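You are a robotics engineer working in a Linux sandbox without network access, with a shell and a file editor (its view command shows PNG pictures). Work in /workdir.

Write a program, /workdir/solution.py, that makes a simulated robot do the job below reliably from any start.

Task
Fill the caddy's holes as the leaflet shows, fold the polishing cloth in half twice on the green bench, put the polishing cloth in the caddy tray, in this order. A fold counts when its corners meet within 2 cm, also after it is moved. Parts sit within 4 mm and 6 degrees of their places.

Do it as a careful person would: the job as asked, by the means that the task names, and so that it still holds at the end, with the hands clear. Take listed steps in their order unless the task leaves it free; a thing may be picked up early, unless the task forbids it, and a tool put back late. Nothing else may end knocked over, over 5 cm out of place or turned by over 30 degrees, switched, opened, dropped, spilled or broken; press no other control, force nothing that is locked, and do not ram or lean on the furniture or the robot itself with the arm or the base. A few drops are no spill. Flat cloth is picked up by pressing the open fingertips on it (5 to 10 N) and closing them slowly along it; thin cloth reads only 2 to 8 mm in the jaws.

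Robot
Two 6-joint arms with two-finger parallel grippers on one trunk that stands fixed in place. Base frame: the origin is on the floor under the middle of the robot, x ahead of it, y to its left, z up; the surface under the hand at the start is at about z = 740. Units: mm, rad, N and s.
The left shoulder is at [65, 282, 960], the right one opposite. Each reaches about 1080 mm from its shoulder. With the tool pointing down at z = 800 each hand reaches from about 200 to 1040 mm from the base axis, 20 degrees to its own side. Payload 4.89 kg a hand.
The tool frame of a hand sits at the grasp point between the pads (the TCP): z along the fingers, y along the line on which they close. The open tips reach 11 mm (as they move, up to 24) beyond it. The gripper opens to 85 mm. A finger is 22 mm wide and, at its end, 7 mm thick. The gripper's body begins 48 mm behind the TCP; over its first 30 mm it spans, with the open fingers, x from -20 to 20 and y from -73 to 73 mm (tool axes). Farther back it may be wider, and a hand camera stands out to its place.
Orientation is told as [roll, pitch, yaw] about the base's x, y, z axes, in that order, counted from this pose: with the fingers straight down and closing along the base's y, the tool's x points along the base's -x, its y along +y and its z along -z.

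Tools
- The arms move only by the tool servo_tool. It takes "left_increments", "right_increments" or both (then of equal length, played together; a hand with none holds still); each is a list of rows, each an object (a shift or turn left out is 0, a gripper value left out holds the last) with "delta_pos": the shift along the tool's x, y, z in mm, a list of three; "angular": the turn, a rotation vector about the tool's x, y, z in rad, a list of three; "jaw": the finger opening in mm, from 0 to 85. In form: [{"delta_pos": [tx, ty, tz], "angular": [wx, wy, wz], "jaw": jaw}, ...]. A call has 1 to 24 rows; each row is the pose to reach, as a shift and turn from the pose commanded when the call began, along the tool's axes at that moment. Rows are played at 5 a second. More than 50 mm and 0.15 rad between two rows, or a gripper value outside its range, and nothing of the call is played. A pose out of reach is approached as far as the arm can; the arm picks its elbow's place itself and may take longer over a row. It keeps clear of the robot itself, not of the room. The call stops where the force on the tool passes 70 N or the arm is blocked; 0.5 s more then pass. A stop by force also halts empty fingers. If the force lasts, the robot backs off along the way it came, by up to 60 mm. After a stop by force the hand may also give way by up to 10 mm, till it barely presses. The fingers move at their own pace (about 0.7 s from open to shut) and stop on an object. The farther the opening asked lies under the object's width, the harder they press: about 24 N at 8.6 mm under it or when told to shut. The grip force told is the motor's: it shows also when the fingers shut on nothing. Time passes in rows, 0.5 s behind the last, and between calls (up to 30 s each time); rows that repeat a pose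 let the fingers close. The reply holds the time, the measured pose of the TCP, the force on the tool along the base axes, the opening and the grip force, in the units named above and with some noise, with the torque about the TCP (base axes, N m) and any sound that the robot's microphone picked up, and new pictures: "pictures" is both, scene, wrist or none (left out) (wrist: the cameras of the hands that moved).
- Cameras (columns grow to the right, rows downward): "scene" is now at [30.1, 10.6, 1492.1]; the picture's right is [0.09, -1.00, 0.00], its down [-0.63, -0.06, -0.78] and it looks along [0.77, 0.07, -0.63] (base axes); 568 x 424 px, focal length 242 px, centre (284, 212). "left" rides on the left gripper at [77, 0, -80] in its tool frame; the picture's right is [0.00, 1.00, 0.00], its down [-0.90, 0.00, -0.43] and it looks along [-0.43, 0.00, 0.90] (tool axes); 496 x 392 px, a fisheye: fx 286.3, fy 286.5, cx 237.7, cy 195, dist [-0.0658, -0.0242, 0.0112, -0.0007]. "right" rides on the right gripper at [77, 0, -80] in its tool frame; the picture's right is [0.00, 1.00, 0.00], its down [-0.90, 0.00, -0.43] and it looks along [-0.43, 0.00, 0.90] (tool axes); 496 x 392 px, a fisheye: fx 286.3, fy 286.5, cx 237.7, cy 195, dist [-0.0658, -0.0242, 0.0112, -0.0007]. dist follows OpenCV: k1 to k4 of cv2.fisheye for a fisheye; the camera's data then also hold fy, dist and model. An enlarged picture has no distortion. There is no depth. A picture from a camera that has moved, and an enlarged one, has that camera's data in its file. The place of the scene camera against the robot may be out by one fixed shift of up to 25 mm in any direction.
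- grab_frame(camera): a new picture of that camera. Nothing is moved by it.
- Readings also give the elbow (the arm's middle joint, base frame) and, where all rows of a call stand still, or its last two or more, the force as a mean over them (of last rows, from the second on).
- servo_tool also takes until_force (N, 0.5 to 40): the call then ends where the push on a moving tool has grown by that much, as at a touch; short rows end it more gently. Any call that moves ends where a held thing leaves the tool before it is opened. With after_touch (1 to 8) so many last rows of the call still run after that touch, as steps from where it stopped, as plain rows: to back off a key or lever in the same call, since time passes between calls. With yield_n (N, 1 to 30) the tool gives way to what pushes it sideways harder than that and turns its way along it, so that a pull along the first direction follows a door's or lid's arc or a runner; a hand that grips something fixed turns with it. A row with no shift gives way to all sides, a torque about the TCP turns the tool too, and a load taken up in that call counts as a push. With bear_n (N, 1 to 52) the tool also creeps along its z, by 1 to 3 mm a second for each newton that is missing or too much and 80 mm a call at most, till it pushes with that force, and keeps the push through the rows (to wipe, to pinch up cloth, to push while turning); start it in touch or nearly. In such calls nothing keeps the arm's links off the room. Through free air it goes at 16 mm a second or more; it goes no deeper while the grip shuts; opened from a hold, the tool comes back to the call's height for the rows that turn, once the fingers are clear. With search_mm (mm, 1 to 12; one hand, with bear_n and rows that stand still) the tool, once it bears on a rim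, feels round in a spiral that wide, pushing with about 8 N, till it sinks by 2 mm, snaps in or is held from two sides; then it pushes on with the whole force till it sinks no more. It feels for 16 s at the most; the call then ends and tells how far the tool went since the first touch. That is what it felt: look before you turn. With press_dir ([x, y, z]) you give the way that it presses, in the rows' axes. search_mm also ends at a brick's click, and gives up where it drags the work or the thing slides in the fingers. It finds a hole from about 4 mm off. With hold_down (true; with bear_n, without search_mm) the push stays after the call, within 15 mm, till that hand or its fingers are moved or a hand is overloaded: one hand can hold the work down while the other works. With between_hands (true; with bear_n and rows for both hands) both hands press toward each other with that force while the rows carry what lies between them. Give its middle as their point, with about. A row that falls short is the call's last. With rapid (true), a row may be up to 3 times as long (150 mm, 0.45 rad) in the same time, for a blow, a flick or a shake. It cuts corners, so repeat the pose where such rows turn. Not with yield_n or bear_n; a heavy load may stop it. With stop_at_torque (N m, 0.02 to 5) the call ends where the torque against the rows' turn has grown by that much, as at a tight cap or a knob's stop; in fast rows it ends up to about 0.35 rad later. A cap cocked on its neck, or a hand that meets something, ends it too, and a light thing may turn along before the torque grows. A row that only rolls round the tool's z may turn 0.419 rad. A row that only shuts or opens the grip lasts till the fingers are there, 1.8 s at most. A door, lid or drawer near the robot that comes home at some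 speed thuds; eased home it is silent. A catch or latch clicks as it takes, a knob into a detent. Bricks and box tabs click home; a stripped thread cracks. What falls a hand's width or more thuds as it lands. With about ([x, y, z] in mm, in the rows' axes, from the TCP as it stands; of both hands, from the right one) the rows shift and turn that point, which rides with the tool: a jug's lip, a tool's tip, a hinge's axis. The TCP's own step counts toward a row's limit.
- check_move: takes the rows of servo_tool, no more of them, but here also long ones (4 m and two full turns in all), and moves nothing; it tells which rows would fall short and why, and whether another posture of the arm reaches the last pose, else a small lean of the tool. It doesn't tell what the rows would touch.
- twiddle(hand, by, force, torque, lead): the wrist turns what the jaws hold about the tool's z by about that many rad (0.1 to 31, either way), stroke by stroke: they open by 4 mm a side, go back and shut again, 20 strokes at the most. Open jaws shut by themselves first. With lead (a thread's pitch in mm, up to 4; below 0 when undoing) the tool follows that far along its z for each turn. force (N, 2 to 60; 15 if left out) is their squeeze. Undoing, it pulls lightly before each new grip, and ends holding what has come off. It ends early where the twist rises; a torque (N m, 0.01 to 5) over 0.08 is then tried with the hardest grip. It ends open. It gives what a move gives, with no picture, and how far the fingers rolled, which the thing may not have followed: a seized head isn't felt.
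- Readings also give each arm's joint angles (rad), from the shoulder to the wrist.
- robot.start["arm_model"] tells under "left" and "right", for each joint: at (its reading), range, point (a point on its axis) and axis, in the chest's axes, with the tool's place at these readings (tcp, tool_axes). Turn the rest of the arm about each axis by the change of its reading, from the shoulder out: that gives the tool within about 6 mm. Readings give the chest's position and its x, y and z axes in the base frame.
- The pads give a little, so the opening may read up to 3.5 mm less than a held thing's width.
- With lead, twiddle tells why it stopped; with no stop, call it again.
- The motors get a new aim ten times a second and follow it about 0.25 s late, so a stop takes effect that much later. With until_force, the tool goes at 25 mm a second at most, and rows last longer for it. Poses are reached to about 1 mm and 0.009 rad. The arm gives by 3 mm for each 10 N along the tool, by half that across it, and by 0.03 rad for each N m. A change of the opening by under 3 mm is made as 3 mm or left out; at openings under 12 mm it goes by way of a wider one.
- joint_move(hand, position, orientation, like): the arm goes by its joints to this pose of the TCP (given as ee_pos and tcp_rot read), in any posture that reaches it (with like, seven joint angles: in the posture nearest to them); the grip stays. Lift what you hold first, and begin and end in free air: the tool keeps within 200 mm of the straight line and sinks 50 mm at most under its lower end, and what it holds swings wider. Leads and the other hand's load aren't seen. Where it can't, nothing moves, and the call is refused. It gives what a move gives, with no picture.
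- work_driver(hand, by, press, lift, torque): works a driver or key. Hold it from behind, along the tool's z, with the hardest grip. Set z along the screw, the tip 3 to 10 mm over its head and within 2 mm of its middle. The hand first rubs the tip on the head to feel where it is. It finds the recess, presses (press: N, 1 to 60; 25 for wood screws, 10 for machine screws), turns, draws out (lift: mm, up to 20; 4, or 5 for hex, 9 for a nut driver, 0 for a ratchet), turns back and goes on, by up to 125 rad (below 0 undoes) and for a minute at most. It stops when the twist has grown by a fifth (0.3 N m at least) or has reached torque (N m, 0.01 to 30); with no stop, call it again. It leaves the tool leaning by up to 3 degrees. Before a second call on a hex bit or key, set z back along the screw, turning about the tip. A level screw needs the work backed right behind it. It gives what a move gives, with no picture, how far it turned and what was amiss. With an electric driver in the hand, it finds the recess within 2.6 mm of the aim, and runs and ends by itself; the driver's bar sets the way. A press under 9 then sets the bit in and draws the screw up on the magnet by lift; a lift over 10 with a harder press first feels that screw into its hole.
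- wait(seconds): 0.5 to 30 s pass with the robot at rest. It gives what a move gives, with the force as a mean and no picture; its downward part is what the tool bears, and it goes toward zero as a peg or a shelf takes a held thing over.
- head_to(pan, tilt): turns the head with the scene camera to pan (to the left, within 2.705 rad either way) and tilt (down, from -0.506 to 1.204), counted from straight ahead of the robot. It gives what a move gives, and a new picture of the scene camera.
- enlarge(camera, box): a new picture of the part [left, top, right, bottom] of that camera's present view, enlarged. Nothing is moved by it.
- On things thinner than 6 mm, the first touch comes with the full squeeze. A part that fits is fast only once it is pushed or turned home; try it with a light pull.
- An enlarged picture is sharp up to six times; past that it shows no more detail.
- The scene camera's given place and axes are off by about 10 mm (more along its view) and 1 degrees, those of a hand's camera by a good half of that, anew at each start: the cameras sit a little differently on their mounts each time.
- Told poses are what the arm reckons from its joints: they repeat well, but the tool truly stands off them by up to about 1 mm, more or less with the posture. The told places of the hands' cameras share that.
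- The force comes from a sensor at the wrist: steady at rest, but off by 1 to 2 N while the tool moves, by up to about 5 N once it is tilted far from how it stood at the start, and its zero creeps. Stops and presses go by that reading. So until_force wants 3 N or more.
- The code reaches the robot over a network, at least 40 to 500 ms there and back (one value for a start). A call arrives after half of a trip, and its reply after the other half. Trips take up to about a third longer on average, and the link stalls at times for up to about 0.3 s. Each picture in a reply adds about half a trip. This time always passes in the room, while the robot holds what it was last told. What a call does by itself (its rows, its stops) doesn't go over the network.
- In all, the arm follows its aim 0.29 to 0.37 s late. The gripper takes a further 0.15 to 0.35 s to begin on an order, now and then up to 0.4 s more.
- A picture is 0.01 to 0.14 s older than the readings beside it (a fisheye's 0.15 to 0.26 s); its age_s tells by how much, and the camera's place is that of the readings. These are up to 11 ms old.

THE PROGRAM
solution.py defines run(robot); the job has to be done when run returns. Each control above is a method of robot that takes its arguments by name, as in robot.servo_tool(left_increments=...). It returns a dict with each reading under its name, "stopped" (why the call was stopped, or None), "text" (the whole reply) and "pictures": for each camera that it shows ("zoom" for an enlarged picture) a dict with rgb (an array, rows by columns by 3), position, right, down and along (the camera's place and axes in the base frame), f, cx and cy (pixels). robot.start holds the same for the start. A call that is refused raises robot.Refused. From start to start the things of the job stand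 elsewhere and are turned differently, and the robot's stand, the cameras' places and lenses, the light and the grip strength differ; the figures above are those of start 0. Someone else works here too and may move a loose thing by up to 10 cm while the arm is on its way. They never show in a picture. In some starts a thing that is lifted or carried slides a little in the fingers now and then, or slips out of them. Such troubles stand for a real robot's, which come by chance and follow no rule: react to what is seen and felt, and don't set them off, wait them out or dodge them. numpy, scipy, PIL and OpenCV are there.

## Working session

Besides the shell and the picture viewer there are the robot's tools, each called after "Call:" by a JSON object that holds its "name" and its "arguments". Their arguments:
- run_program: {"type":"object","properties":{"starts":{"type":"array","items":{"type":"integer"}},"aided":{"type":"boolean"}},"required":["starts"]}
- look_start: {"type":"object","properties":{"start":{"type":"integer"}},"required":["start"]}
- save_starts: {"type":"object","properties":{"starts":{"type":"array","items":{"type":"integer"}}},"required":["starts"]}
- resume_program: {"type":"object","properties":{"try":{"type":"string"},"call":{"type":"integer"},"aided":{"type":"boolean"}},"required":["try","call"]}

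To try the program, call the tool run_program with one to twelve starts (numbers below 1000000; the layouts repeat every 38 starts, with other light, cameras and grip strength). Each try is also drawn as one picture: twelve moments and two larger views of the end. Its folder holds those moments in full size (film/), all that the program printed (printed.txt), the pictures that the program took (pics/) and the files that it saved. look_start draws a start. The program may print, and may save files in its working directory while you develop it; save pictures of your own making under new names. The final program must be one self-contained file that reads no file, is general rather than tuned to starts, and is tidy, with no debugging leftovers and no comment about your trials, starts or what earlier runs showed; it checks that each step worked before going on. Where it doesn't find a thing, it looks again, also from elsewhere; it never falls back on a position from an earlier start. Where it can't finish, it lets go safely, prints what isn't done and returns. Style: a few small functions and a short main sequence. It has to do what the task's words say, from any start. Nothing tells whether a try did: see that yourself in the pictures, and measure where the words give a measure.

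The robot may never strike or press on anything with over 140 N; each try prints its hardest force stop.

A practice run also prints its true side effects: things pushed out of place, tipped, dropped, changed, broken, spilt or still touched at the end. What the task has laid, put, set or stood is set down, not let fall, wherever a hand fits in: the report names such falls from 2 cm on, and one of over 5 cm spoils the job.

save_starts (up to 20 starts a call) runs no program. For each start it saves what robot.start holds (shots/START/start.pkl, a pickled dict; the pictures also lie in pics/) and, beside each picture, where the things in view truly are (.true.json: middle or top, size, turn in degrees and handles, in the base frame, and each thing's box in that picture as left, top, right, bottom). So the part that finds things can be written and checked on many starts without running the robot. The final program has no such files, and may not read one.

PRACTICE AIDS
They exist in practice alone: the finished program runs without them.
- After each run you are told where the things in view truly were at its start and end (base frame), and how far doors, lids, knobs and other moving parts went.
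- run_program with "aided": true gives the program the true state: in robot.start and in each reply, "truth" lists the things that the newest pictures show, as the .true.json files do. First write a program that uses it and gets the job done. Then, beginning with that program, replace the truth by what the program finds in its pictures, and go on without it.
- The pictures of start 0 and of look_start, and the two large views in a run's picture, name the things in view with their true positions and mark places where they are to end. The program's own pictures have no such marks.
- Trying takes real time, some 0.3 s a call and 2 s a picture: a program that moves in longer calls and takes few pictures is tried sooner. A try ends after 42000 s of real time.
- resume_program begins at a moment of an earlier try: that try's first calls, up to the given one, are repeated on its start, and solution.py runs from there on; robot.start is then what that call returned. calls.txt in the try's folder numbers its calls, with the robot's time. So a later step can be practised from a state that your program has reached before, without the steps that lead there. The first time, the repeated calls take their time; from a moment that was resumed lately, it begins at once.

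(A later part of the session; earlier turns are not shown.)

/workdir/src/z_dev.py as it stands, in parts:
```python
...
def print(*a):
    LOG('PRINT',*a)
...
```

```bash
cd /workdir && cat src/b_models.py src/d_calib.py src/f_parts.py
```

```text
# ---------------------------------------------------------------- what the things look like
# A shape is a list of convex pieces, each with its colour; its origin is the middle of its foot.

GREEN, WOOD = (70, 110, 85), (205, 175, 140)


def ring(radius, z, x=0.0, y=0.0):
    a = np.linspace(0, 2 * np.pi, 48, endpoint=False)
    return np.c_[x + radius * np.cos(a), y + radius * np.sin(a), np.full(len(a), z)]


def oblong(length, width, z, x=0.0, y=0.0):
    return np.array([[x + i * length / 2, y + j * width / 2, z]
                     for i, j in ((-1, -1), (1, -1), (1, 1), (-1, 1))])


def lathe(*bands):
    """A round shape from bands (lower z, its radius, upper z, its radius, colour)."""
    return [(np.r_[ring(r0, z0), ring(r1, z1)], colour) for z0, r0, z1, r1, colour in bands]


def caddy_shape():
    """The outer box, the tray's floor, the rims, the rack and the rack's four holes."""
    shade = (120, 95, 68)
    pieces = [(np.r_[oblong(220, 303, 0), oblong(220, 303, RIM)], shade),
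              (oblong(204, 209, FLOOR, y=TRAY[1]), (175, 155, 115)),
              (oblong(220, 8, RIM, y=-147.5), WOOD), (oblong(220, 86, RIM, y=RACK), WOOD)]
    pieces += [(oblong(8, 303, RIM, x), WOOD) for x in (-106, 106)]
    pieces += [(ring(radius, RIM, x, RACK), shade) for radius, x in ((23, -79), (15, -31), (28, 24))]
    return pieces + [(oblong(38, 72, RIM, 83, RACK), shade)]


RIM, FLOOR, RACK, TRAY = 28.0, 6.0, 108.5, (0.0, -39.0, 6.0)

# period: the turn after which a thing looks the same again (0 if it is round); width: between
# the jaws; grip: the height at which it is held; hole: its place along the caddy's rack.
Thing = namedtuple("Thing", "name period width grip hole shape")
CADDY = Thing("caddy", 2 * np.pi, None, None, None, caddy_shape())
PARTS = (  # in the leaflet's order
    Thing("shellac bottle", 0, 44, 76, -79, lathe(
        (0, 22, 28, 22, (50, 75, 45)), (28, 22, 67.5, 22, (200, 195, 175)),
        (67.5, 22, 75, 22, (85, 50, 22)), (75, 22, 90, 10, (100, 55, 20)),
        (100.5, 12.5, 116, 12.5, (35, 35, 38)))),
    Thing("oil dropper", 0, 28, 62, -31, lathe(
        (0, 14, 61.5, 14, (180, 185, 185)), (61.5, 14, 72, 8, (190, 195, 195)),
        (71.5, 8.5, 83.5, 8.5, (150, 35, 35)), (83.5, 3.5, 102, 2, (140, 28, 28)))),
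    Thing("beeswax jar", 0, 56, 50, 24, lathe(
        (0, 27, 11.5, 27, (140, 150, 140)), (11.5, 27, 41.5, 27, (28, 65, 45)),
        (41.5, 28, 52.5, 28, (100, 85, 25)), (52.5, 28, 54, 26.5, (165, 125, 35)))),
    Thing("cork block", np.pi, 70, 43, 83, [
        (np.r_[oblong(36, 70, 0), oblong(36, 70, 45)], (135, 90, 52)),
        (oblong(36, 70, 45), (195, 140, 88))]),
)


# ---------------------------------------------------------------- the hand cameras' mounts

def landmarks(view):
    """Small marks on and near the bench: their places, lines of sight and descriptors."""
    centre, cells, cell = view.cast(view.eye + 600 * view.axes[2] - 350 * UP, BENCH), 410, 0.8
    clear = np.zeros(view.rgb.shape[:2], np.uint8)  # of the lens's rim and of the fingers
    clear[8:235, 40:-50] = clear[235:360, 175:325] = 1
    gray = cv2.cvtColor(view.plan(centre, cells, cell), cv2.COLOR_RGB2GRAY)
    sift = cv2.SIFT_create(nfeatures=1500, contrastThreshold=0.008, enable_precise_upscale=True)
    found = {k.pt: k.size for k in sift.detect(gray, view.plan(centre, cells, cell, clear))}
    marks, looks = sift.compute(gray, [cv2.KeyPoint(*at, size, 0) for at, size in found.items() if size < 14])
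    places = np.array([centre + xyz((np.array(k.pt[::-1]) - cells) * cell) for k in marks])
    return places, unit((places - view.eye) @ view.axes.T), looks


def same_marks(a, b):
    """The lines of sight of those landmarks that two pictures share."""
    unlike = (a[2] ** 2).sum(1)[:, None] + (b[2] ** 2).sum(1) - 2 * a[2] @ b[2].T
    unlike[norm(a[0][:, None] - b[0], axis=2) > 40] = 1e9
    partner = unlike.argmin(1)
    first, second = np.partition(unlike, 1, axis=1)[:, :2].T
    sure = (first < 0.55 * second) & (first < 250 ** 2)
    sure &= unlike.argmin(0)[partner] == np.arange(len(partner))
    return zip(a[1][sure], b[1][partner[sure]])


def fit_mounts(shots):
    """The mounts that make the shots (hand, picture) agree, and how many marks then do."""
    marks = [landmarks(View(picture)) for _, picture in shots]
    pairs = [(i, j, *rays) for i, j in itertools.combinations(range(len(shots)), 2)
             for rays in same_marks(marks[i], marks[j])]
    i, j, rays_i, rays_j = map(np.array, zip(*pairs))

    def gaps(mounts):
        """How far the two sights of each mark pass each other, and their parallax at the bench."""
        views = [View(picture, mounts.reshape(2, 6)[HANDS.index(hand)]) for hand, picture in shots]
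        eyes, axes = np.array([v.eye for v in views]), np.array([v.axes for v in views])
        a, b = np.einsum("ni,nij->nj", rays_i, axes[i]), np.einsum("ni,nij->nj", rays_j, axes[j])
        gap = (eyes[i] + a * (BENCH - eyes[i, 2:]) / a[:, 2:]
               - eyes[j] - b * (BENCH - eyes[j, 2:]) / b[:, 2:])
        across = unit(np.cross(a, eyes[j] - eyes[i]) * (1, 1, 0))
        return (gap * across).sum(1), np.cross(gap, across)[:, 2]

    usual, mounts = np.tile([5, 5, 5, 0.01, 0.01, 0.01], 2), np.zeros(12)
    for scale, flat in ((4, 0), (1.5, 0), (0.6, 1)):
        def misfit(m):
            return np.r_[(np.array(gaps(m)).T * (1, flat)).ravel(), 0.3 * m / usual]
        mounts = least_squares(misfit, mounts, loss="cauchy", f_scale=scale, x_scale=usual).x
    return dict(zip(HANDS, mounts.reshape(2, 6))), int((np.abs(gaps(mounts)[0]) < 1).sum())


def calibrate(rig):
    """Finds how the hand cameras really sit, from views of the bench out of several poses."""
    for aside in (0, 50):
        shots = []
        for x, y, z, yaw, pitch in ((720, 230, 1130, 0, 0), (740, 260, 960, 1.4, 0), (780, 230, 940, 0, 0.35),
                                    (740, 200, 960, -1.4, 0), (640, 230, 930, 0, -0.35)):
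            rig.move({hand: [tool((x - aside, side * (y + aside), z), side * yaw, pitch)]
                      for hand, side in SIDE.items()}, jaw=85)
            shots += [(hand, view.picture) for hand, view in zip(HANDS, rig.views(HANDS))]
        rig.mounts, agreeing = fit_mounts(shots)
        if agreeing > 300:
            return
    raise Trouble("the hand cameras' pictures do not agree")


# ---------------------------------------------------------------- surveying the bench

MAP, MAP_CELLS, MAP_CELL = np.array([800.0, 0.0, BENCH]), 140, 5.0
MAP_POINTS = MAP + np.dstack([*np.mgrid[-MAP_CELLS:MAP_CELLS + 1, -MAP_CELLS:MAP_CELLS + 1],
                              np.zeros((2 * MAP_CELLS + 1,) * 2)]) * MAP_CELL
LOOKOUTS = ((720, 220, 1200), (800, 150, 1060), (760, 430, 1100), (600, 160, 1080))
FOUND = 0.62  # the least fit of a thing that is really there

Scene = namedtuple("Scene", "places seated bare cloth")


def colours(plan):
    """Masks of the bare bench and of yellow. The bench's own colour is the reference for both."""
    red, green, blue = np.moveaxis(np.log(cv2.GaussianBlur(plan, None, 0.7) + np.float32(8)), 2, 0)
    lit = plan.max(2) > 45
    greenness, yellowness = green - red, green - blue
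    bench = lit & (greenness > np.percentile(greenness[lit], 92) - 0.12)
    greenness, yellowness = (c - np.median(c[bench]) for c in (greenness, yellowness))
    return lit & (greenness > -0.17) & (np.abs(yellowness) < 0.2), lit & (yellowness > 0.32) & (greenness < -0.2)


def tidy(mask, size):
    """The mask without gaps and specks under this size."""
    kernel = np.ones((size, size), np.uint8)
    closed = cv2.morphologyEx(mask.astype(np.uint8), cv2.MORPH_CLOSE, kernel)
    return cv2.morphologyEx(closed, cv2.MORPH_OPEN, kernel)


def hole(part, caddy):
    return Pose(caddy.at((part.hole, RACK, FLOOR)), caddy.R)


def fallen_stances(part):
    """The ways in which a part may lie on its side, with its middle over the origin."""
    size = np.vstack([points for points, _ in part.shape]).max(0)
    stances = [Pose(np.array([-size[2] / 2, 0, size[0]]), turn(np.pi / 2, (0, 1, 0))),
               Pose(np.array([0, size[2] / 2, size[1]]), turn(np.pi / 2, (1, 0, 0)))]
    return stances if part.period else stances[:1]


def find(views, thing, last):
    """A thing's pose on the bench, or None. It is first sought where it was last seen."""
    def attempts():
        if last is not None:
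            yield best_fit(refine(view, thing, last, (3, 1.5)) for view in views)
        yield best_fit(search(view, thing, view.eye + (150, 0, 0), 260) for view in views)
        if thing is not CADDY:
            yield best_fit(search(view, thing, view.eye + (150, 0, 0), 260, fallen_stances(thing))
                           for view in views)
    return next((pose for fit, pose in attempts() if fit > FOUND), None)


def is_seated(views, part, caddy, last):
    """Whether a part shows in its hole. A poorer sight will do if it was felt to go in there."""
    place = hole(part, caddy)
    showing = [(np.maximum(points, (-np.inf, -np.inf, RIM - FLOOR)), colour) for points, colour in part.shape]
    fit, pose = best_fit(match(view, showing, place, 12, 1.5, ground) for view in views for ground in (WOOD, GREEN))
    felt = last is not None and norm(last.p - place.p) < 15
    return fit > (0.45 if felt else 0.58) and norm(pose.p - place.p) < 7


def survey(rig, known, wanted):
    """Looks over the bench, from further places if need be, till the caddy and the wanted parts are found."""
    places, seated, masks = {}, set(), []
    for x, y, z in LOOKOUTS:
        rig.move({hand: [tool((x, side * y, z))] for hand, side in SIDE.items()}, jaw=85)
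        views = rig.views(HANDS)
        masks += [colours(view.plan(MAP, MAP_CELLS, MAP_CELL)) for view in views]
        for thing in (CADDY, *PARTS):
            if thing.name in places:
                continue
            last = known.get(thing.name)
            if CADDY.name in places and is_seated(views, thing, places[CADDY.name], last):
                seated.add(thing.name)
                places[thing.name] = hole(thing, places[CADDY.name])
            elif (pose := find(views, thing, last)) is not None:
                places[thing.name] = pose
        if all(thing.name in places for thing in (CADDY, *wanted)):
            known.update(places)
            bare, yellow = np.any(masks, 0)
            return Scene(places, seated, tidy(bare, 3), tidy(yellow & ~bare, 3))
    raise Trouble("not found: " + ", ".join(t.name for t in (CADDY, *wanted) if t.name not in places))


# ---------------------------------------------------------------- planning a part's move

Grasp = namedtuple("Grasp", "pose width cost")  # the pose is the hand's, in the part's frame
Plan = namedtuple("Plan", "cost hand grasp source target")


def joined(outer, inner):
    return Pose(outer.at(inner.p), outer.R @ inner.R)


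def relative(outer, pose):
    return Pose(outer.local(pose.p), outer.R.T @ pose.R)


def skin(thing):
    """Points all over a thing."""
    if thing is CADDY:
        return np.array([(x, y, RIM) for x in range(-110, 111, 10) for y in range(-150, 151, 10)
                         if abs(x) > 100 or not -145 < y < 65])
    rims = [np.split(points, 2) if np.ptp(points[:, 2]) else (points, np.roll(points, 1, 0))
            for points, _ in thing.shape]
    return np.vstack([np.linspace(a, b, 4)[:, ::len(a) // 12 or 1].reshape(-1, 3) for a, b in rims])


def obstacles(scene, but=None):
    """Points on the cloth, the caddy and the parts."""
    heap = MAP_POINTS[::3, ::3][scene.cloth[::3, ::3] > 0] + 30 * UP
    if but is not None:
        heap = heap[norm(heap - scene.places[but.name].p, axis=1) > 60]
    return np.vstack([heap] + [scene.places[thing.name].at(skin(thing)) for thing in (CADDY, *PARTS)
                               if thing is not but and thing.name in scene.places])


def grasps(part, pose):
    """Ways to hold a part: leaning helps the reach, and lets a fallen part be stood up."""
    sides = [(0, part.width)] + ([(np.pi / 2, 36)] if part.period else [])
    leans = (0, -10, 10, -20, 20, -30, 30, -40, 40) if upright(pose) else (-45, 45, -60, 60, -35, 35)
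    for (yaw, width), lean in itertools.product(sides, leans):
        for back in (0,) if upright(pose) else (0, 8, 17):
            hand = tool((0, 0, part.grip * (1 if upright(pose) else 0.75)), yaw, np.radians(lean))
            yield Grasp(Pose(hand.at((0, 0, -back)), hand.R), width, abs(lean) / 4 + back / 2)


def best_stance(hand, part, pose, grasp, jaw, points):
    """Of a part's like-looking poses, the one at which this grasp suits the arm best: (cost, pose)."""
    options = [(np.inf, pose)]
    for angle in np.arange(0, 2 * np.pi, part.period or (np.pi / 12 if upright(pose) else np.pi)):
        stance = Pose(pose.p, pose.R @ turn(angle))
        held = joined(stance, grasp.pose)
        if held.R[2, 2] < -0.45 and abs(held.R[2, 1]) < 0.1 and reaches(hand, held.shifted(70 * UP)):
            centres, radii = body(hand, held, jaw)
            gap = min(clearance(hand, held, jaw, points), 4 * (centres[:, 2] - radii - BENCH).min())
            options.append((2 * twist(hand, held) ** 2 + max(14 - gap, 0) + 20 * max(1 - gap, 0), stance))
    return min(options, key=lambda option: option[0])


def relay_spot(scene, part):
    """A bare place that both hands reach, where a part can be stood and taken up afresh."""
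    own = norm(MAP_POINTS - scene.places[part.name].p, axis=2) < 45
    room = cv2.distanceTransform(scene.bare | own, cv2.DIST_L2, 5) * MAP_CELL
    far = np.hypot(MAP_POINTS[..., 0] - 60, np.abs(MAP_POINTS[..., 1]) + 420)
    merit = np.minimum(room, 85) - 0.5 * np.maximum(far - 870, 0) - 0.02 * np.abs(far - 800)
    return MAP_POINTS[np.unravel_index(merit.argmax(), merit.shape)]


def plan_move(scene, part, target, into_hole):
    """The cheapest way for either hand to take the part to the target."""
    points, source, plans = obstacles(scene, part), scene.places[part.name], []
    for hand, grasp in itertools.product(HANDS, grasps(part, source)):
        if into_hole and (grasp.width != part.width or grasp.cost > 5):
            continue
        take, start = best_stance(hand, part, source, grasp, min(grasp.width + 24, 85), points)
        put, end = best_stance(hand, part, target, grasp, grasp.width + 10, points) if take < np.inf else (0, None)
        plans.append(Plan(take + put + grasp.cost, hand, grasp, start, end))
    return min(plans, key=lambda plan: plan.cost, default=Plan(np.inf, *[None] * 4))


# ---------------------------------------------------------------- moving a part

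def highest(hand, pose, z):
    """The pose raised towards z, as far as the arm reaches."""
    while pose.p[2] < z and reaches(hand, pose.shifted(5 * UP)):
        pose = pose.shifted(5 * UP)
    return pose


def sight(rig, hand, part, pose):
    """The part's pose from close by."""
    fit, pose = refine(rig.view(hand), part, pose, (3, 1))
    if fit < 0.45:
        raise Trouble(f"the {part.name} is not where it was")
    return pose


def pick(rig, part, plan):
    """Closes the hand on the part and gives the part's pose in the hand's frame."""
    hand, grasp = plan.hand, plan.grasp
    approach(rig, {hand: highest(hand, joined(plan.source, grasp.pose), BENCH + 155)})
    pose = sight(rig, hand, part, plan.source)
    rig.move({hand: [joined(pose, grasp.pose).shifted(65 * UP)]}, jaw=min(grasp.width + 24, 85))
    pose = sight(rig, hand, part, pose)
    held = joined(pose, grasp.pose)
    if rig.move({hand: [held.shifted(60 * UP), held]}, 10, until_force=6):
        raise Trouble(f"the hand met something on its way down to the {part.name}")
    fit, closer = refine(rig.view(hand), part, pose, (1.5, 0.6))
    LOG('closer',fit,closer.p-pose.p)
    if fit > 0.45:
        pose = closer
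        rig.move({hand: [joined(pose, grasp.pose)]})
    rig.jaws([hand], [grasp.width + 8, grasp.width + 3, grasp.width - 2, grasp.width - 12])
    if abs(rig.width(hand) + 1 - grasp.width) > 4:
        raise Trouble(f"the {part.name} is not in the jaws")
    inside = relative(rig.pose(hand), pose)
    squared = turn(-heading((inside.R @ grasp.pose.R)[:, 0])) if part.period else np.eye(3)
    return Pose(inside.p * (1, 0, 1), squared @ inside.R)  # the jaws centre it and square it up


def holding(target, inside):
    """The hand's pose that puts a held part at the target."""
    R = target.R @ inside.R.T
    return Pose(target.p - R @ inside.p, R)


def carry(rig, scene, part, plan, inside, goal):
    """Takes the held part over to the goal, no higher than what is in the way requires."""
    hand, points = plan.hand, obstacles(scene, part)
    start, end = rig.pose(hand), holding(goal, inside)
    way = np.linspace(start.p, end.p, 30)
    near = norm(points[:, None, :2] - way[:, :2], axis=2).min(1)
    top = max(points[near < 60, 2].max(initial=BENCH), points[near < 115, 2].max(initial=BENCH) - 60)
    z = max(top + part.grip + 16, end.p[2])
    over = [highest(hand, pose, z) for pose in (start, end)]
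    rig.move({hand: [over[0]]}, 20)
    rig.move({hand: [over[1], end]}, 35)
    if abs(rig.width(hand) + 1 - plan.grasp.width) > 4:
        raise Trouble(f"the {part.name} has slipped from the jaws")


def let_go(rig, hand, width):
    rig.jaws([hand], [width + 3, min(width + 12, 85)])
    rig.move({hand: [highest(hand, rig.pose(hand), BENCH + 165)]}, 25)


def insert(rig, scene, part, plan, inside):
    """Lines the held part up with its hole and lowers it till it stands on the hole's floor."""
    hand, caddy = plan.hand, scene.places[CADDY.name]
    in_caddy = relative(caddy, plan.target)
    for _ in range(3):
        view = rig.view(hand)
        fit, caddy = refine(view, CADDY, caddy, (2, 0.7))
        if fit < 0.2:
            raise Trouble("the caddy is not where it was")
        LOG('caddy fit',fit,caddy.p,np.degrees(heading(caddy.R[:,0])))
        pose = joined(rig.pose(hand), inside)
        f2, p2 = match(view, part.shape, pose, 6, 0.6, WOOD)
        LOG('in hand fit',f2,p2.p-pose.p)
        seat = holding(joined(caddy, in_caddy), inside)
        rig.move({hand: [seat.shifted(26 * UP)]}, 10)
        rig.move({hand: [seat.shifted(25 * UP)]})
        rig.move({hand: [seat.shifted(-4 * UP)]}, 2, until_force=4)
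        LOG('depth',rig.pose(hand).p-seat.p)
        short = rig.pose(hand).p[2] - seat.p[2]
        if short > 3:
            feeling = {"search_mm": 4} if short > 16 else {}
            rig.rows({hand: [{}] * 8}, bear_n=8, press_dir=(-UP @ seat.R).tolist(), **feeling)
            LOG('searched',rig.pose(hand).p-seat.p)
        if rig.pose(hand).p[2] < seat.p[2] + 9:
            return
        rig.move({hand: [seat.shifted(34 * UP)]}, 10)
    raise Trouble(f"the {part.name} does not go into its hole")


def move_part(rig, scene, part):
    """Puts the part in its hole or, if no hand can do that in one go, on a place in between.
    Gives its new pose."""
    plan = plan_move(scene, part, hole(part, scene.places[CADDY.name]), True)
    direct = plan.cost < 60
    if not direct:
        spot = relay_spot(scene, part)
        plan = min((plan_move(scene, part, Pose(spot, turn(yaw)), False)
                    for yaw in np.arange(0, part.period + 1e-6, np.pi / 4)), key=lambda plan: plan.cost)
    LOG('plan',part.name,direct,plan.cost,plan.hand,plan.grasp.cost,plan.source.p,plan.target and plan.target.p)
    if plan.cost == np.inf:
        raise Trouble(f"the {part.name} is out of reach")
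    inside = pick(rig, part, plan)
    carry(rig, scene, part, plan, inside, plan.target.shifted((36 if direct else 14) * UP))
    if direct:
        insert(rig, scene, part, plan, inside)
    else:
        rig.move({plan.hand: [holding(plan.target.shifted(-10 * UP), inside)]}, 2, until_force=4)
    let_go(rig, plan.hand, plan.grasp.width)
    return plan.target


def withdraw(rig):
    """Sets down whatever the hands hold and lifts them clear."""
    for hand in HANDS:
        if rig.now[hand + "_gripper_force"] > 5 and rig.width(hand) > 1:
            here = rig.pose(hand)
            rig.move({hand: [Pose(xyz(here.p, BENCH + 20), here.R)]}, 4, until_force=4)
        let_go(rig, hand, min(rig.width(hand) + 3, 82))


def fill_caddy(rig, known):
    for _ in range(6 * len(PARTS)):
        scene = survey(rig, known, PARTS)
        left = [part for part in PARTS if part.name not in scene.seated]
        if not left:
            return scene
        try:
            known[left[0].name] = move_part(rig, scene, left[0])
        except Trouble as trouble:
            print(f"Trying again: {trouble}")
            withdraw(rig)
    raise Trouble(f"the {left[0].name} is not in its hole")
```

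```bash
cd /workdir && cat src/x_base.py src/x1.py zl.sh dev/my.py dev/corn.py dev/common.py dev/layouts.py; ls; ls -d */ ; ls tries 2>/dev/null | tail -30
```

```text
def own():
    return np.array(TRUTH['polishing cloth']['own_corners'],float)
def inward(C,k):
    return unit((unit(C[(k+1)%4]-C[k])+unit(C[k-1]-C[k]))*(1,1,0))
def hz(rig,h,P,half):
    c=rig.view(h);P=np.array(P,float);u,v=c.pixels(P);r=half*c.picture['f']/norm(P-c.eye)
    im=rig.call('enlarge',camera=h,box=[int(max(0,u-r*1.33)),int(max(0,v-r)),int(min(496,u+r*1.33)),int(min(392,v+r))])['pictures']['zoom']['rgb']
    cv2.imwrite(f'my_{rig.robot.n:04d}h.jpg',im[...,::-1])
def hv(rig,hs=HANDS):
    for h,v in zip(hs,rig.views(hs)): cv2.imwrite(f'my_{rig.robot.n:04d}{h[0]}.jpg',v.rgb[110:380,60:420,::-1])
def tr(f,*a,**k):
    try: return f(*a,**k)
    except Trouble as t: LOG('TROUBLE',t)
def begin(robot):
    rig=Rig(robot);rig.call('wait',seconds=0.5);ZOOM(rig,(750,150,740),250);return rig
def tpinch(rig,ks,inset=4,opening=44):
    C=own()
    poses={h:fingertips(xyz(C[k]+inset*inward(C,k),BENCH+3),heading(inward(C,k)),0,opening) for h,k in ks.items()}
    approach(rig,{h:p.shifted(40*UP) for h,p in poses.items()},opening)
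    pinch(rig,poses,opening);return poses
def near():
    C=own();a,b=np.argsort(C[:,0])[:2]
    return dict(zip(HANDS,(a,b) if C[a,1]>C[b,1] else (b,a)))
def top(rig,c=None):
    c=own().mean(0) if c is None else c;c=xyz(c,BENCH+2)
    rig.move({'left':[leaned('left',tool(xyz(c,1130),0,0.1))],'right':[tool((600,-200,1000))]},jaw=85)
    s=sheet_in(rig.views(['left']),c);SHEET(rig,s);return s
def ppinch(rig,spots,opening=44):
    poses={h:fingertips(xyz(p+inset*u,BENCH+3),heading(u),0,opening) for h,(p,u,inset) in spots.items()}
    if len(poses)>1: LOG('apart',apart(poses,opening))
    approach(rig,{h:p.shifted(40*UP) for h,p in poses.items()},opening)
    pinch(rig,poses,opening);return poses
def frame(A,B):
    return xyz((A+B)/2,BENCH),wrap(heading(A-B)-np.pi/2)
def walk(rig,foot,a,span,way,step=25,yaws=np.radians([-45,45])):
    rig.move(together([abreast(foot + turn(a)@(x, 0, z), a, span, yaws) for x, z in way]), step)
def run(robot):
    rig=begin(robot)
    for n,y in enumerate((135,135,100)):
        yaws=np.radians([-y,y])
        poses=tpinch(rig,near(),3)
        foot=np.array([540,220,BENCH]);span=275
        rig.move(together(hoist_route(poses,foot+(CLOTH+10)*UP,0,span,yaws)),35)
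        ZOOM(rig,foot+170*UP,200);L=CLOTH
        way = ((10, L - 25), (45, L - 45), (L-20, 30), (L + 5, 8))
        rig.move(together([abreast(foot + (x, 0, z), 0, span, yaws) for x, z in way]), 30)
        release(rig,HANDS);top(rig);ZOOM(rig,own().mean(0),170)
#!/bin/bash
# latest run: log and my pictures.  zl.sh cols height width [from]
cd /workdir; R=$(ls runs | sort -n | tail -1); echo $R; grep -v -e 'TRUE [^p]' -e 'TRUE polishing caddy' -e enlar -e grab_ -e "'pictures'" runs/$R/log.txt | sed -E 's/      TRUE polishing cloth/   T/; s/servo t=[0-9.]+\/[0-9]+ //; s/([0-9]{2,})\.[0-9]/\1/g; s/, /,/g' | cut -c1-${3:-170} | uniq | grep -v "${X:-^$}"
python3 dev/my.py ${R%%_*} ${1:-6} ${2:-225} ${R##*start}:${4:-1}:; date
# my.py run cols height starts...   : montage of my_*.jpg, one band per start
import sys,glob,cv2,numpy as np,os
run,cols,H=sys.argv[1],int(sys.argv[2]),int(sys.argv[3]);W=H*4//3;rows=[]
for s in sys.argv[4:]:
    s,*f=s.split(':');sl=slice(*[int(x) if x else None for x in f]) if f else slice(None)
    ims=[]
    for f in sorted(glob.glob(f'/workdir/runs/{run}_start{s}/my_*{os.environ.get("K","")}.jpg'))[sl]:
        im=cv2.resize(cv2.imread(f),(W,H),interpolation=cv2.INTER_AREA);cv2.putText(im,s+'#'+f.split('my_')[1][:4].lstrip('0'),(3,14),0,0.5,(255,255,255),1);ims.append(im)
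    if os.environ.get('PACK'): rows+=ims;continue
    ims+=[np.zeros((H,W,3),np.uint8)]*(-len(ims)%cols)
    rows+=ims
rows+=[np.zeros((H,W,3),np.uint8)]*(-len(rows)%cols)
cv2.imwrite('/workdir/view/a.png',np.vstack([np.hstack(rows[i:i+cols]) for i in range(0,len(rows),cols)]))
import sys,time,ast;sys.path.insert(0,'/workdir/dev')
from common import *
ns=lib('g_cloth');globals().update({k:v for k,v in ns.items() if not k.startswith('__')})
def sheets(pattern):
    for d in sorted(glob.glob('/workdir/runs/'+pattern)):
        run=os.path.basename(d);C=None
        for l in open(d+'/log.txt'):
            if l.startswith('  #'): n=int(l.split()[0][1:])
            if 'TRUE polishing cloth' in l: C=np.array(ast.literal_eval(l[l.index('[['):l.index(']]')+2]),float)+0.5
            if l.startswith('SHEET'): yield run,n,C
if __name__=='__main__':
    X=[];ims=[]
    for run,n,C in sheets(sys.argv[1]):
        v=getview(ns,run,n,'left');c=xyz(v.eye+(120,0,0),742);s=sheet_in([v],c);o=s.outline
        for k in s.corners:
            def ang(sp):
                a,b=o[(k.arc-sp)%len(o)]-o[k.arc],o[(k.arc+sp)%len(o)]-o[k.arc]
                return np.degrees(np.arctan2(np.cross(b,a)[2],a@b))%360
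            d=norm((C-k.p)[:,:2],axis=1);j=d.argmin()
            im=v.plan(k.p+10*k.inward,40,1.0)
            X.append([d[j],C[j,2]-740,ang(6),ang(12),ang(25),ang(45),im.max(2).min()]);ims.append(im)
    pickle.dump((np.array(X),ims),open('/tmp/corn.pkl','wb'))
import json,pickle,sys,glob,os
import numpy as np,cv2
sys.path.insert(0,'/workdir/dev')
from montage import montage
np.set_printoptions(precision=2,suppress=True,linewidth=200)
def truth(s):
    T={}
    for c in ['scene','left','right']:
        for t in json.load(open(f'/workdir/shots/{s}/pics/000_{c}.true.json'))['things']: T[t['name']]=t
    return T
def start(s): return pickle.load(open(f'/workdir/shots/{s}/start.pkl','rb'))
def loadpic(p):
    p=p.rsplit('.',1)[0]
    d=json.load(open(p+'.json'))
    d={k:(np.array(v) if isinstance(v,list) else v) for k,v in d.items()}
    d['rgb']=cv2.imread(p+'.png')[...,::-1].copy()
    return d
def project(pic,P):
    d=np.asarray(P,float)-pic['position']
    x,y,z=d@pic['right'],d@pic['down'],d@pic['along']
    if pic.get('model')=='fisheye':
        r=np.hypot(x,y)+1e-9;t=np.arctan2(r,z);k=pic['dist']
        s=t*(1+k[0]*t**2+k[1]*t**4+k[2]*t**6+k[3]*t**8)/r
    else: s=1/np.maximum(z,1e-6)
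    return np.stack([pic['cx']+pic['f']*x*s,pic['cy']+pic.get('fy',pic['f'])*y*s],-1)
def ortho(pic,c,half,z,res=1):
    g=np.arange(half,-half,-res)
    X,Y=np.meshgrid(c[0]+g,c[1]+g,indexing='ij')
    uv=project(pic,np.stack([X,Y,np.full_like(X,z)],-1)).astype(np.float32)
    return cv2.remap(pic['rgb'],uv[...,0],uv[...,1],cv2.INTER_CUBIC)
import re
def picmap(run):
    "call number -> {camera: path}"
    run=run if run.startswith('/') else '/workdir/runs/'+run
    calls=[int(re.match(r'\s*#(\d+)',l)[1]) for l in open(run+'/log.txt') if l.startswith('  #') and ("'pictures'" in l or re.match(r'\s*#\d+ (enlar|grab_|head_)',l))]
    G={}
    for f in sorted(glob.glob(run+'/pics/*.png'),key=lambda f:int(os.path.basename(f).split('_')[0])):
        n,c=os.path.basename(f)[:-4].split('_',1)
        G.setdefault(int(n),{})[c]=f
    return dict(zip(calls,list(G.values())[-len(calls):]))
def lib(*extra):
    ns={'LOG':lambda *a:None}
    for f in ('a_head','b_models','c_view','e_rig','d_calib','f_parts')+extra: exec(compile(open(f'/workdir/src/{f}.py').read(),f'/workdir/src/{f}.py','exec'),ns)
    return ns
def getview(ns,run,n,cam=None):
    m=picmap(run)[n];cam=cam or next(iter(m));M=pickle.load(open(f'/workdir/runs/{run}/mounts.pkl','rb'));h=cam
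    if cam=='zoom':
        l=next(l for l in open(f'/workdir/runs/{run}/log.txt') if l.startswith(f'  #{n} '));h=re.search(r"'camera': '(\w+)'",l)[1]
    return ns['View'](loadpic(m[cam]),M.get(h,np.zeros(6)))
import sys;sys.path.insert(0,'/workdir/dev')
from common import *
S=0.2;ims=[]
for s in range(38):
    T=truth(s);im=np.full((150,270,3),255,np.uint8)
    px=lambda p:(int((700-p[1])*S),int((1200-p[0])*S))
    b=T.get('green bench',{'top':[0,0],'size':[0,0]});c=b['top'];hx,hy=b['size'][1]/2,b['size'][0]/2
    cv2.rectangle(im,px((c[0]-hx,c[1]-hy)),px((c[0]+hx,c[1]+hy)),(150,200,150),-1)
    def box(t,cen,col):
        a=np.radians(t['yaw']);R=np.array([[np.cos(a),-np.sin(a)],[np.sin(a),np.cos(a)]])
        P=[np.array(cen[:2])+R@(i*t['size'][0]/2,j*t['size'][1]/2) for i,j in((-1,-1),(1,-1),(1,1),(-1,1))]
        cv2.fillPoly(im,[np.array([px(p) for p in P])],col)
    box(T['polishing caddy'],T['polishing caddy']['centre'],(40,80,140));box(T['caddy tray'],T['caddy tray']['top'],(140,180,220))
    if 'polishing cloth' in T: cv2.fillPoly(im,[np.array([px(p) for p in T['polishing cloth']['corners']])],(0,220,240))
    for y in(420,-420): cv2.circle(im,px((60,y)),int(925*S),(255,0,0) if y>0 else (0,0,255),1)
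    cv2.putText(im,str(s),(3,14),0,0.5,(0,0,0));ims.append(im)
ims+=[ims[0]*0]*2
cv2.imwrite('/workdir/view/a.png',np.vstack([np.hstack(ims[i:i+5]) for i in range(0,40,5)]))
__pycache__
build.sh
dev
last.sh
old
pics
runs
shots
solution.py
src
start0
view
zl.sh
__pycache__/
dev/
old/
pics/
runs/
shots/
src/
start0/
view/
```

```bash
cd /workdir && python3 dev/layouts.py && cp view/a.png view/layouts.png; K=s PACK=1 python3 dev/my.py 029 4 290 0:0:1 2:0:1 3:0:1 4:0:1 5:0:1 9:0:1 10:0:1 12:0:1 15:0:1 23:0:1 27:0:1 31:0:1; cat shots/0/pics/000_scene.true.json | python3 -c "
import json,sys
for t in json.load(sys.stdin)['things']: print(t)"; cat runs/029_start0/printed.txt
```

```text
{'name': 'polishing caddy', 'centre': [767.0, -276.0, 754.0], 'size': [220.0, 303.0, 28.0], 'yaw': -172.0, 'tilt': 0, 'foot_top_z': [740.0, 768.0], 'box': [337, 220, 427, 264]}
{'name': 'shellac bottle', 'centre': [718.0, -39.0, 798.0], 'size': [44.0, 44.0, 116.0], 'yaw': -84.0, 'tilt': 0, 'foot_top_z': [740.0, 856.0], 'box': [316, 225, 328, 251]}
{'name': 'oil dropper', 'centre': [851.0, 420.0, 791.0], 'size': [28.0, 28.0, 102.0], 'yaw': -8.0, 'tilt': 0, 'foot_top_z': [740.0, 842.0], 'box': [218, 201, 226, 220]}
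{'name': 'beeswax jar', 'centre': [902.0, 326.0, 767.0], 'size': [56.0, 56.0, 54.0], 'yaw': -168.0, 'tilt': 0, 'foot_top_z': [740.0, 794.0], 'box': [238, 201, 251, 216]}
{'name': 'cork block', 'centre': [847.0, 226.0, 762.0], 'size': [36.0, 70.0, 45.0], 'yaw': -57.0, 'tilt': 0, 'foot_top_z': [740.0, 785.0], 'box': [257, 210, 270, 227]}
{'name': 'polishing cloth', 'centre': [637.0, 325.0, 760.0], 'corners': [[568.0, 421.0, 741.0], [602.0, 227.0, 741.0], [697.0, 249.0, 746.0], [689.0, 371.0, 769.0]], 'top_z': 813.0, 'own_corners': [[568.0, 421.0, 741.0], [669.0, 353.0, 741.0], [614.0, 224.0, 741.0], [697.0, 249.0, 746.0]], 'lies_open': 0.18, 'box': [201, 239, 257, 266]}
{'name': 'green bench', 'top': [878.0, 80.0, 740.0], 'size': [1180.0, 682.0], 'yaw': -90.0}
{'name': 'caddy tray', 'top': [761.0, -238.0, 746.0], 'size': [202.0, 207.0], 'yaw': -172.0}
CRASH y", line 1048, in run
    try: _run(spy)
         ~~~~^^^^^
  File "solution.py", line 1010, in run
    spread(rig, site)
    ~~~~~~^^^^^^^^^^^
  File "solution.py", line 1002, in spread
    raise Trouble("the cloth does not come to lie flat")
<run_path>.Trouble: the cloth does not come to lie flat

real 1415
```

View /workdir/view/a.png

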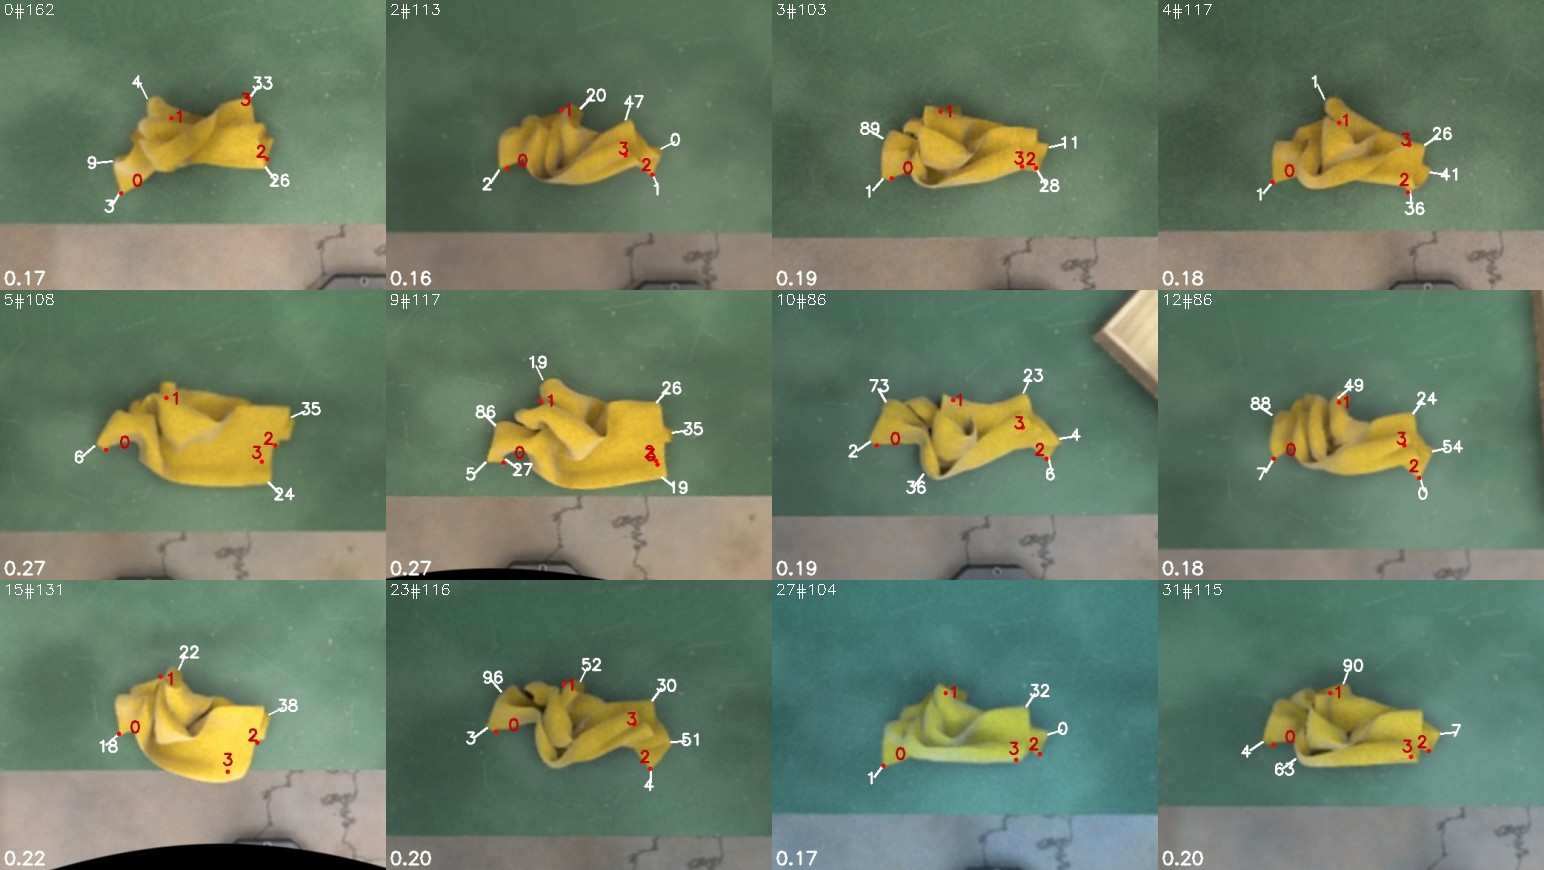

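View /workdir/view/layouts.png

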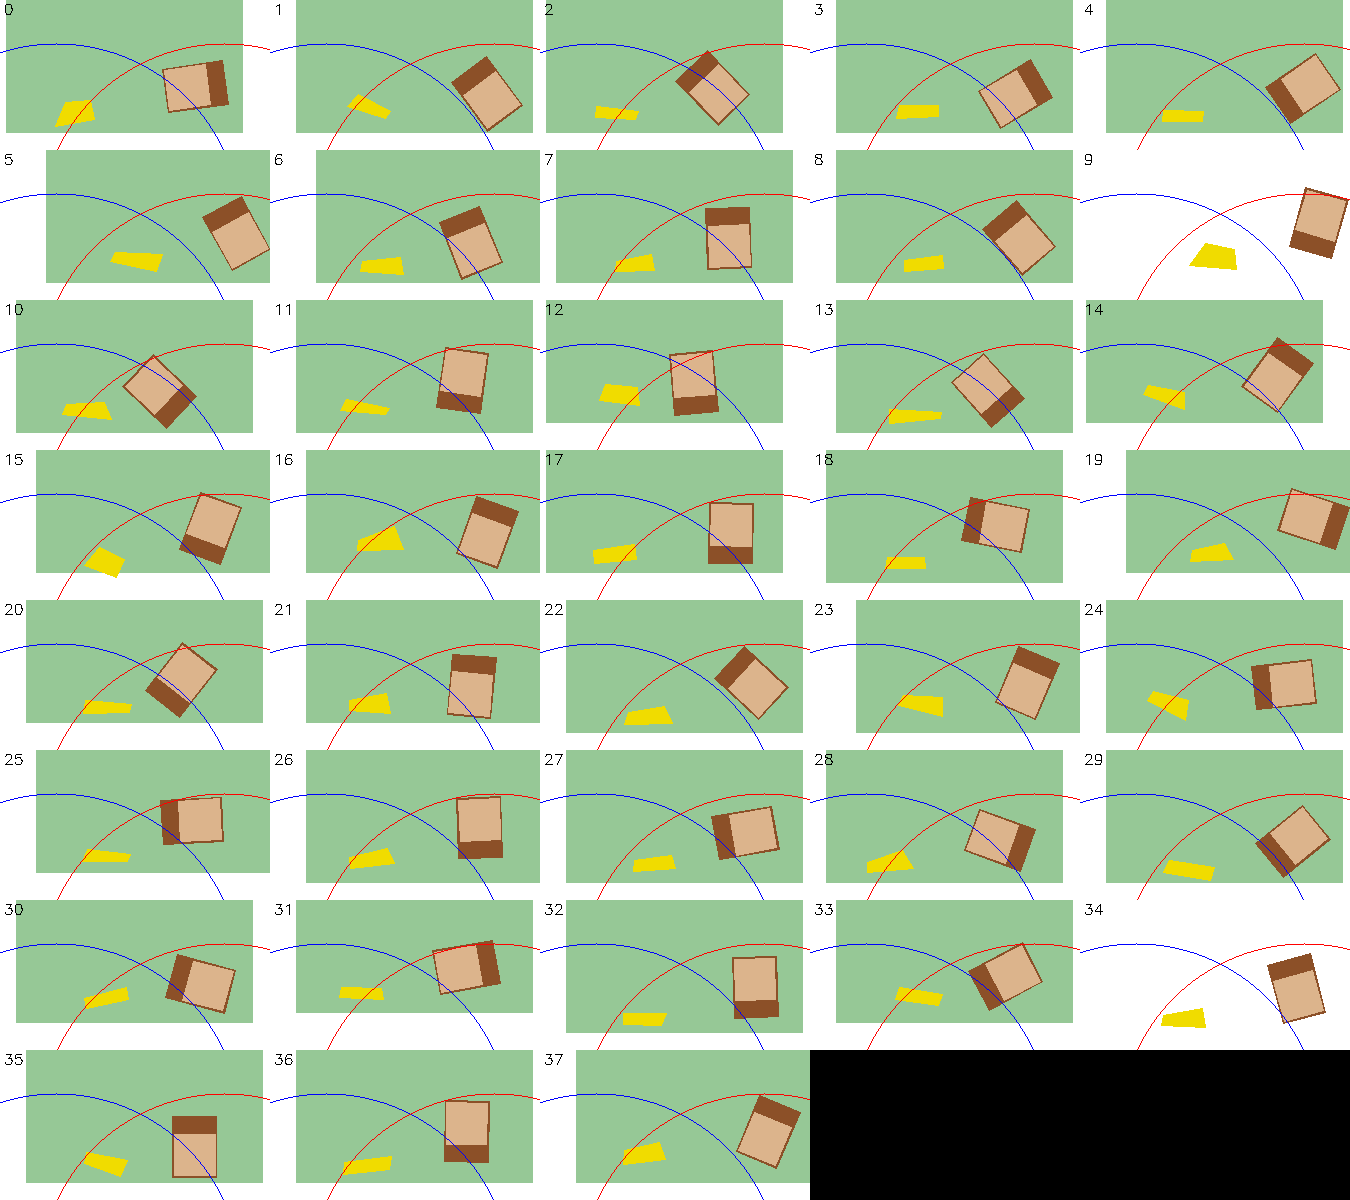

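```bash
cd /workdir && K=s python3 dev/my.py 029 7 205 0 3 4 5 9 10 12 15
```

```text
(no output)
```

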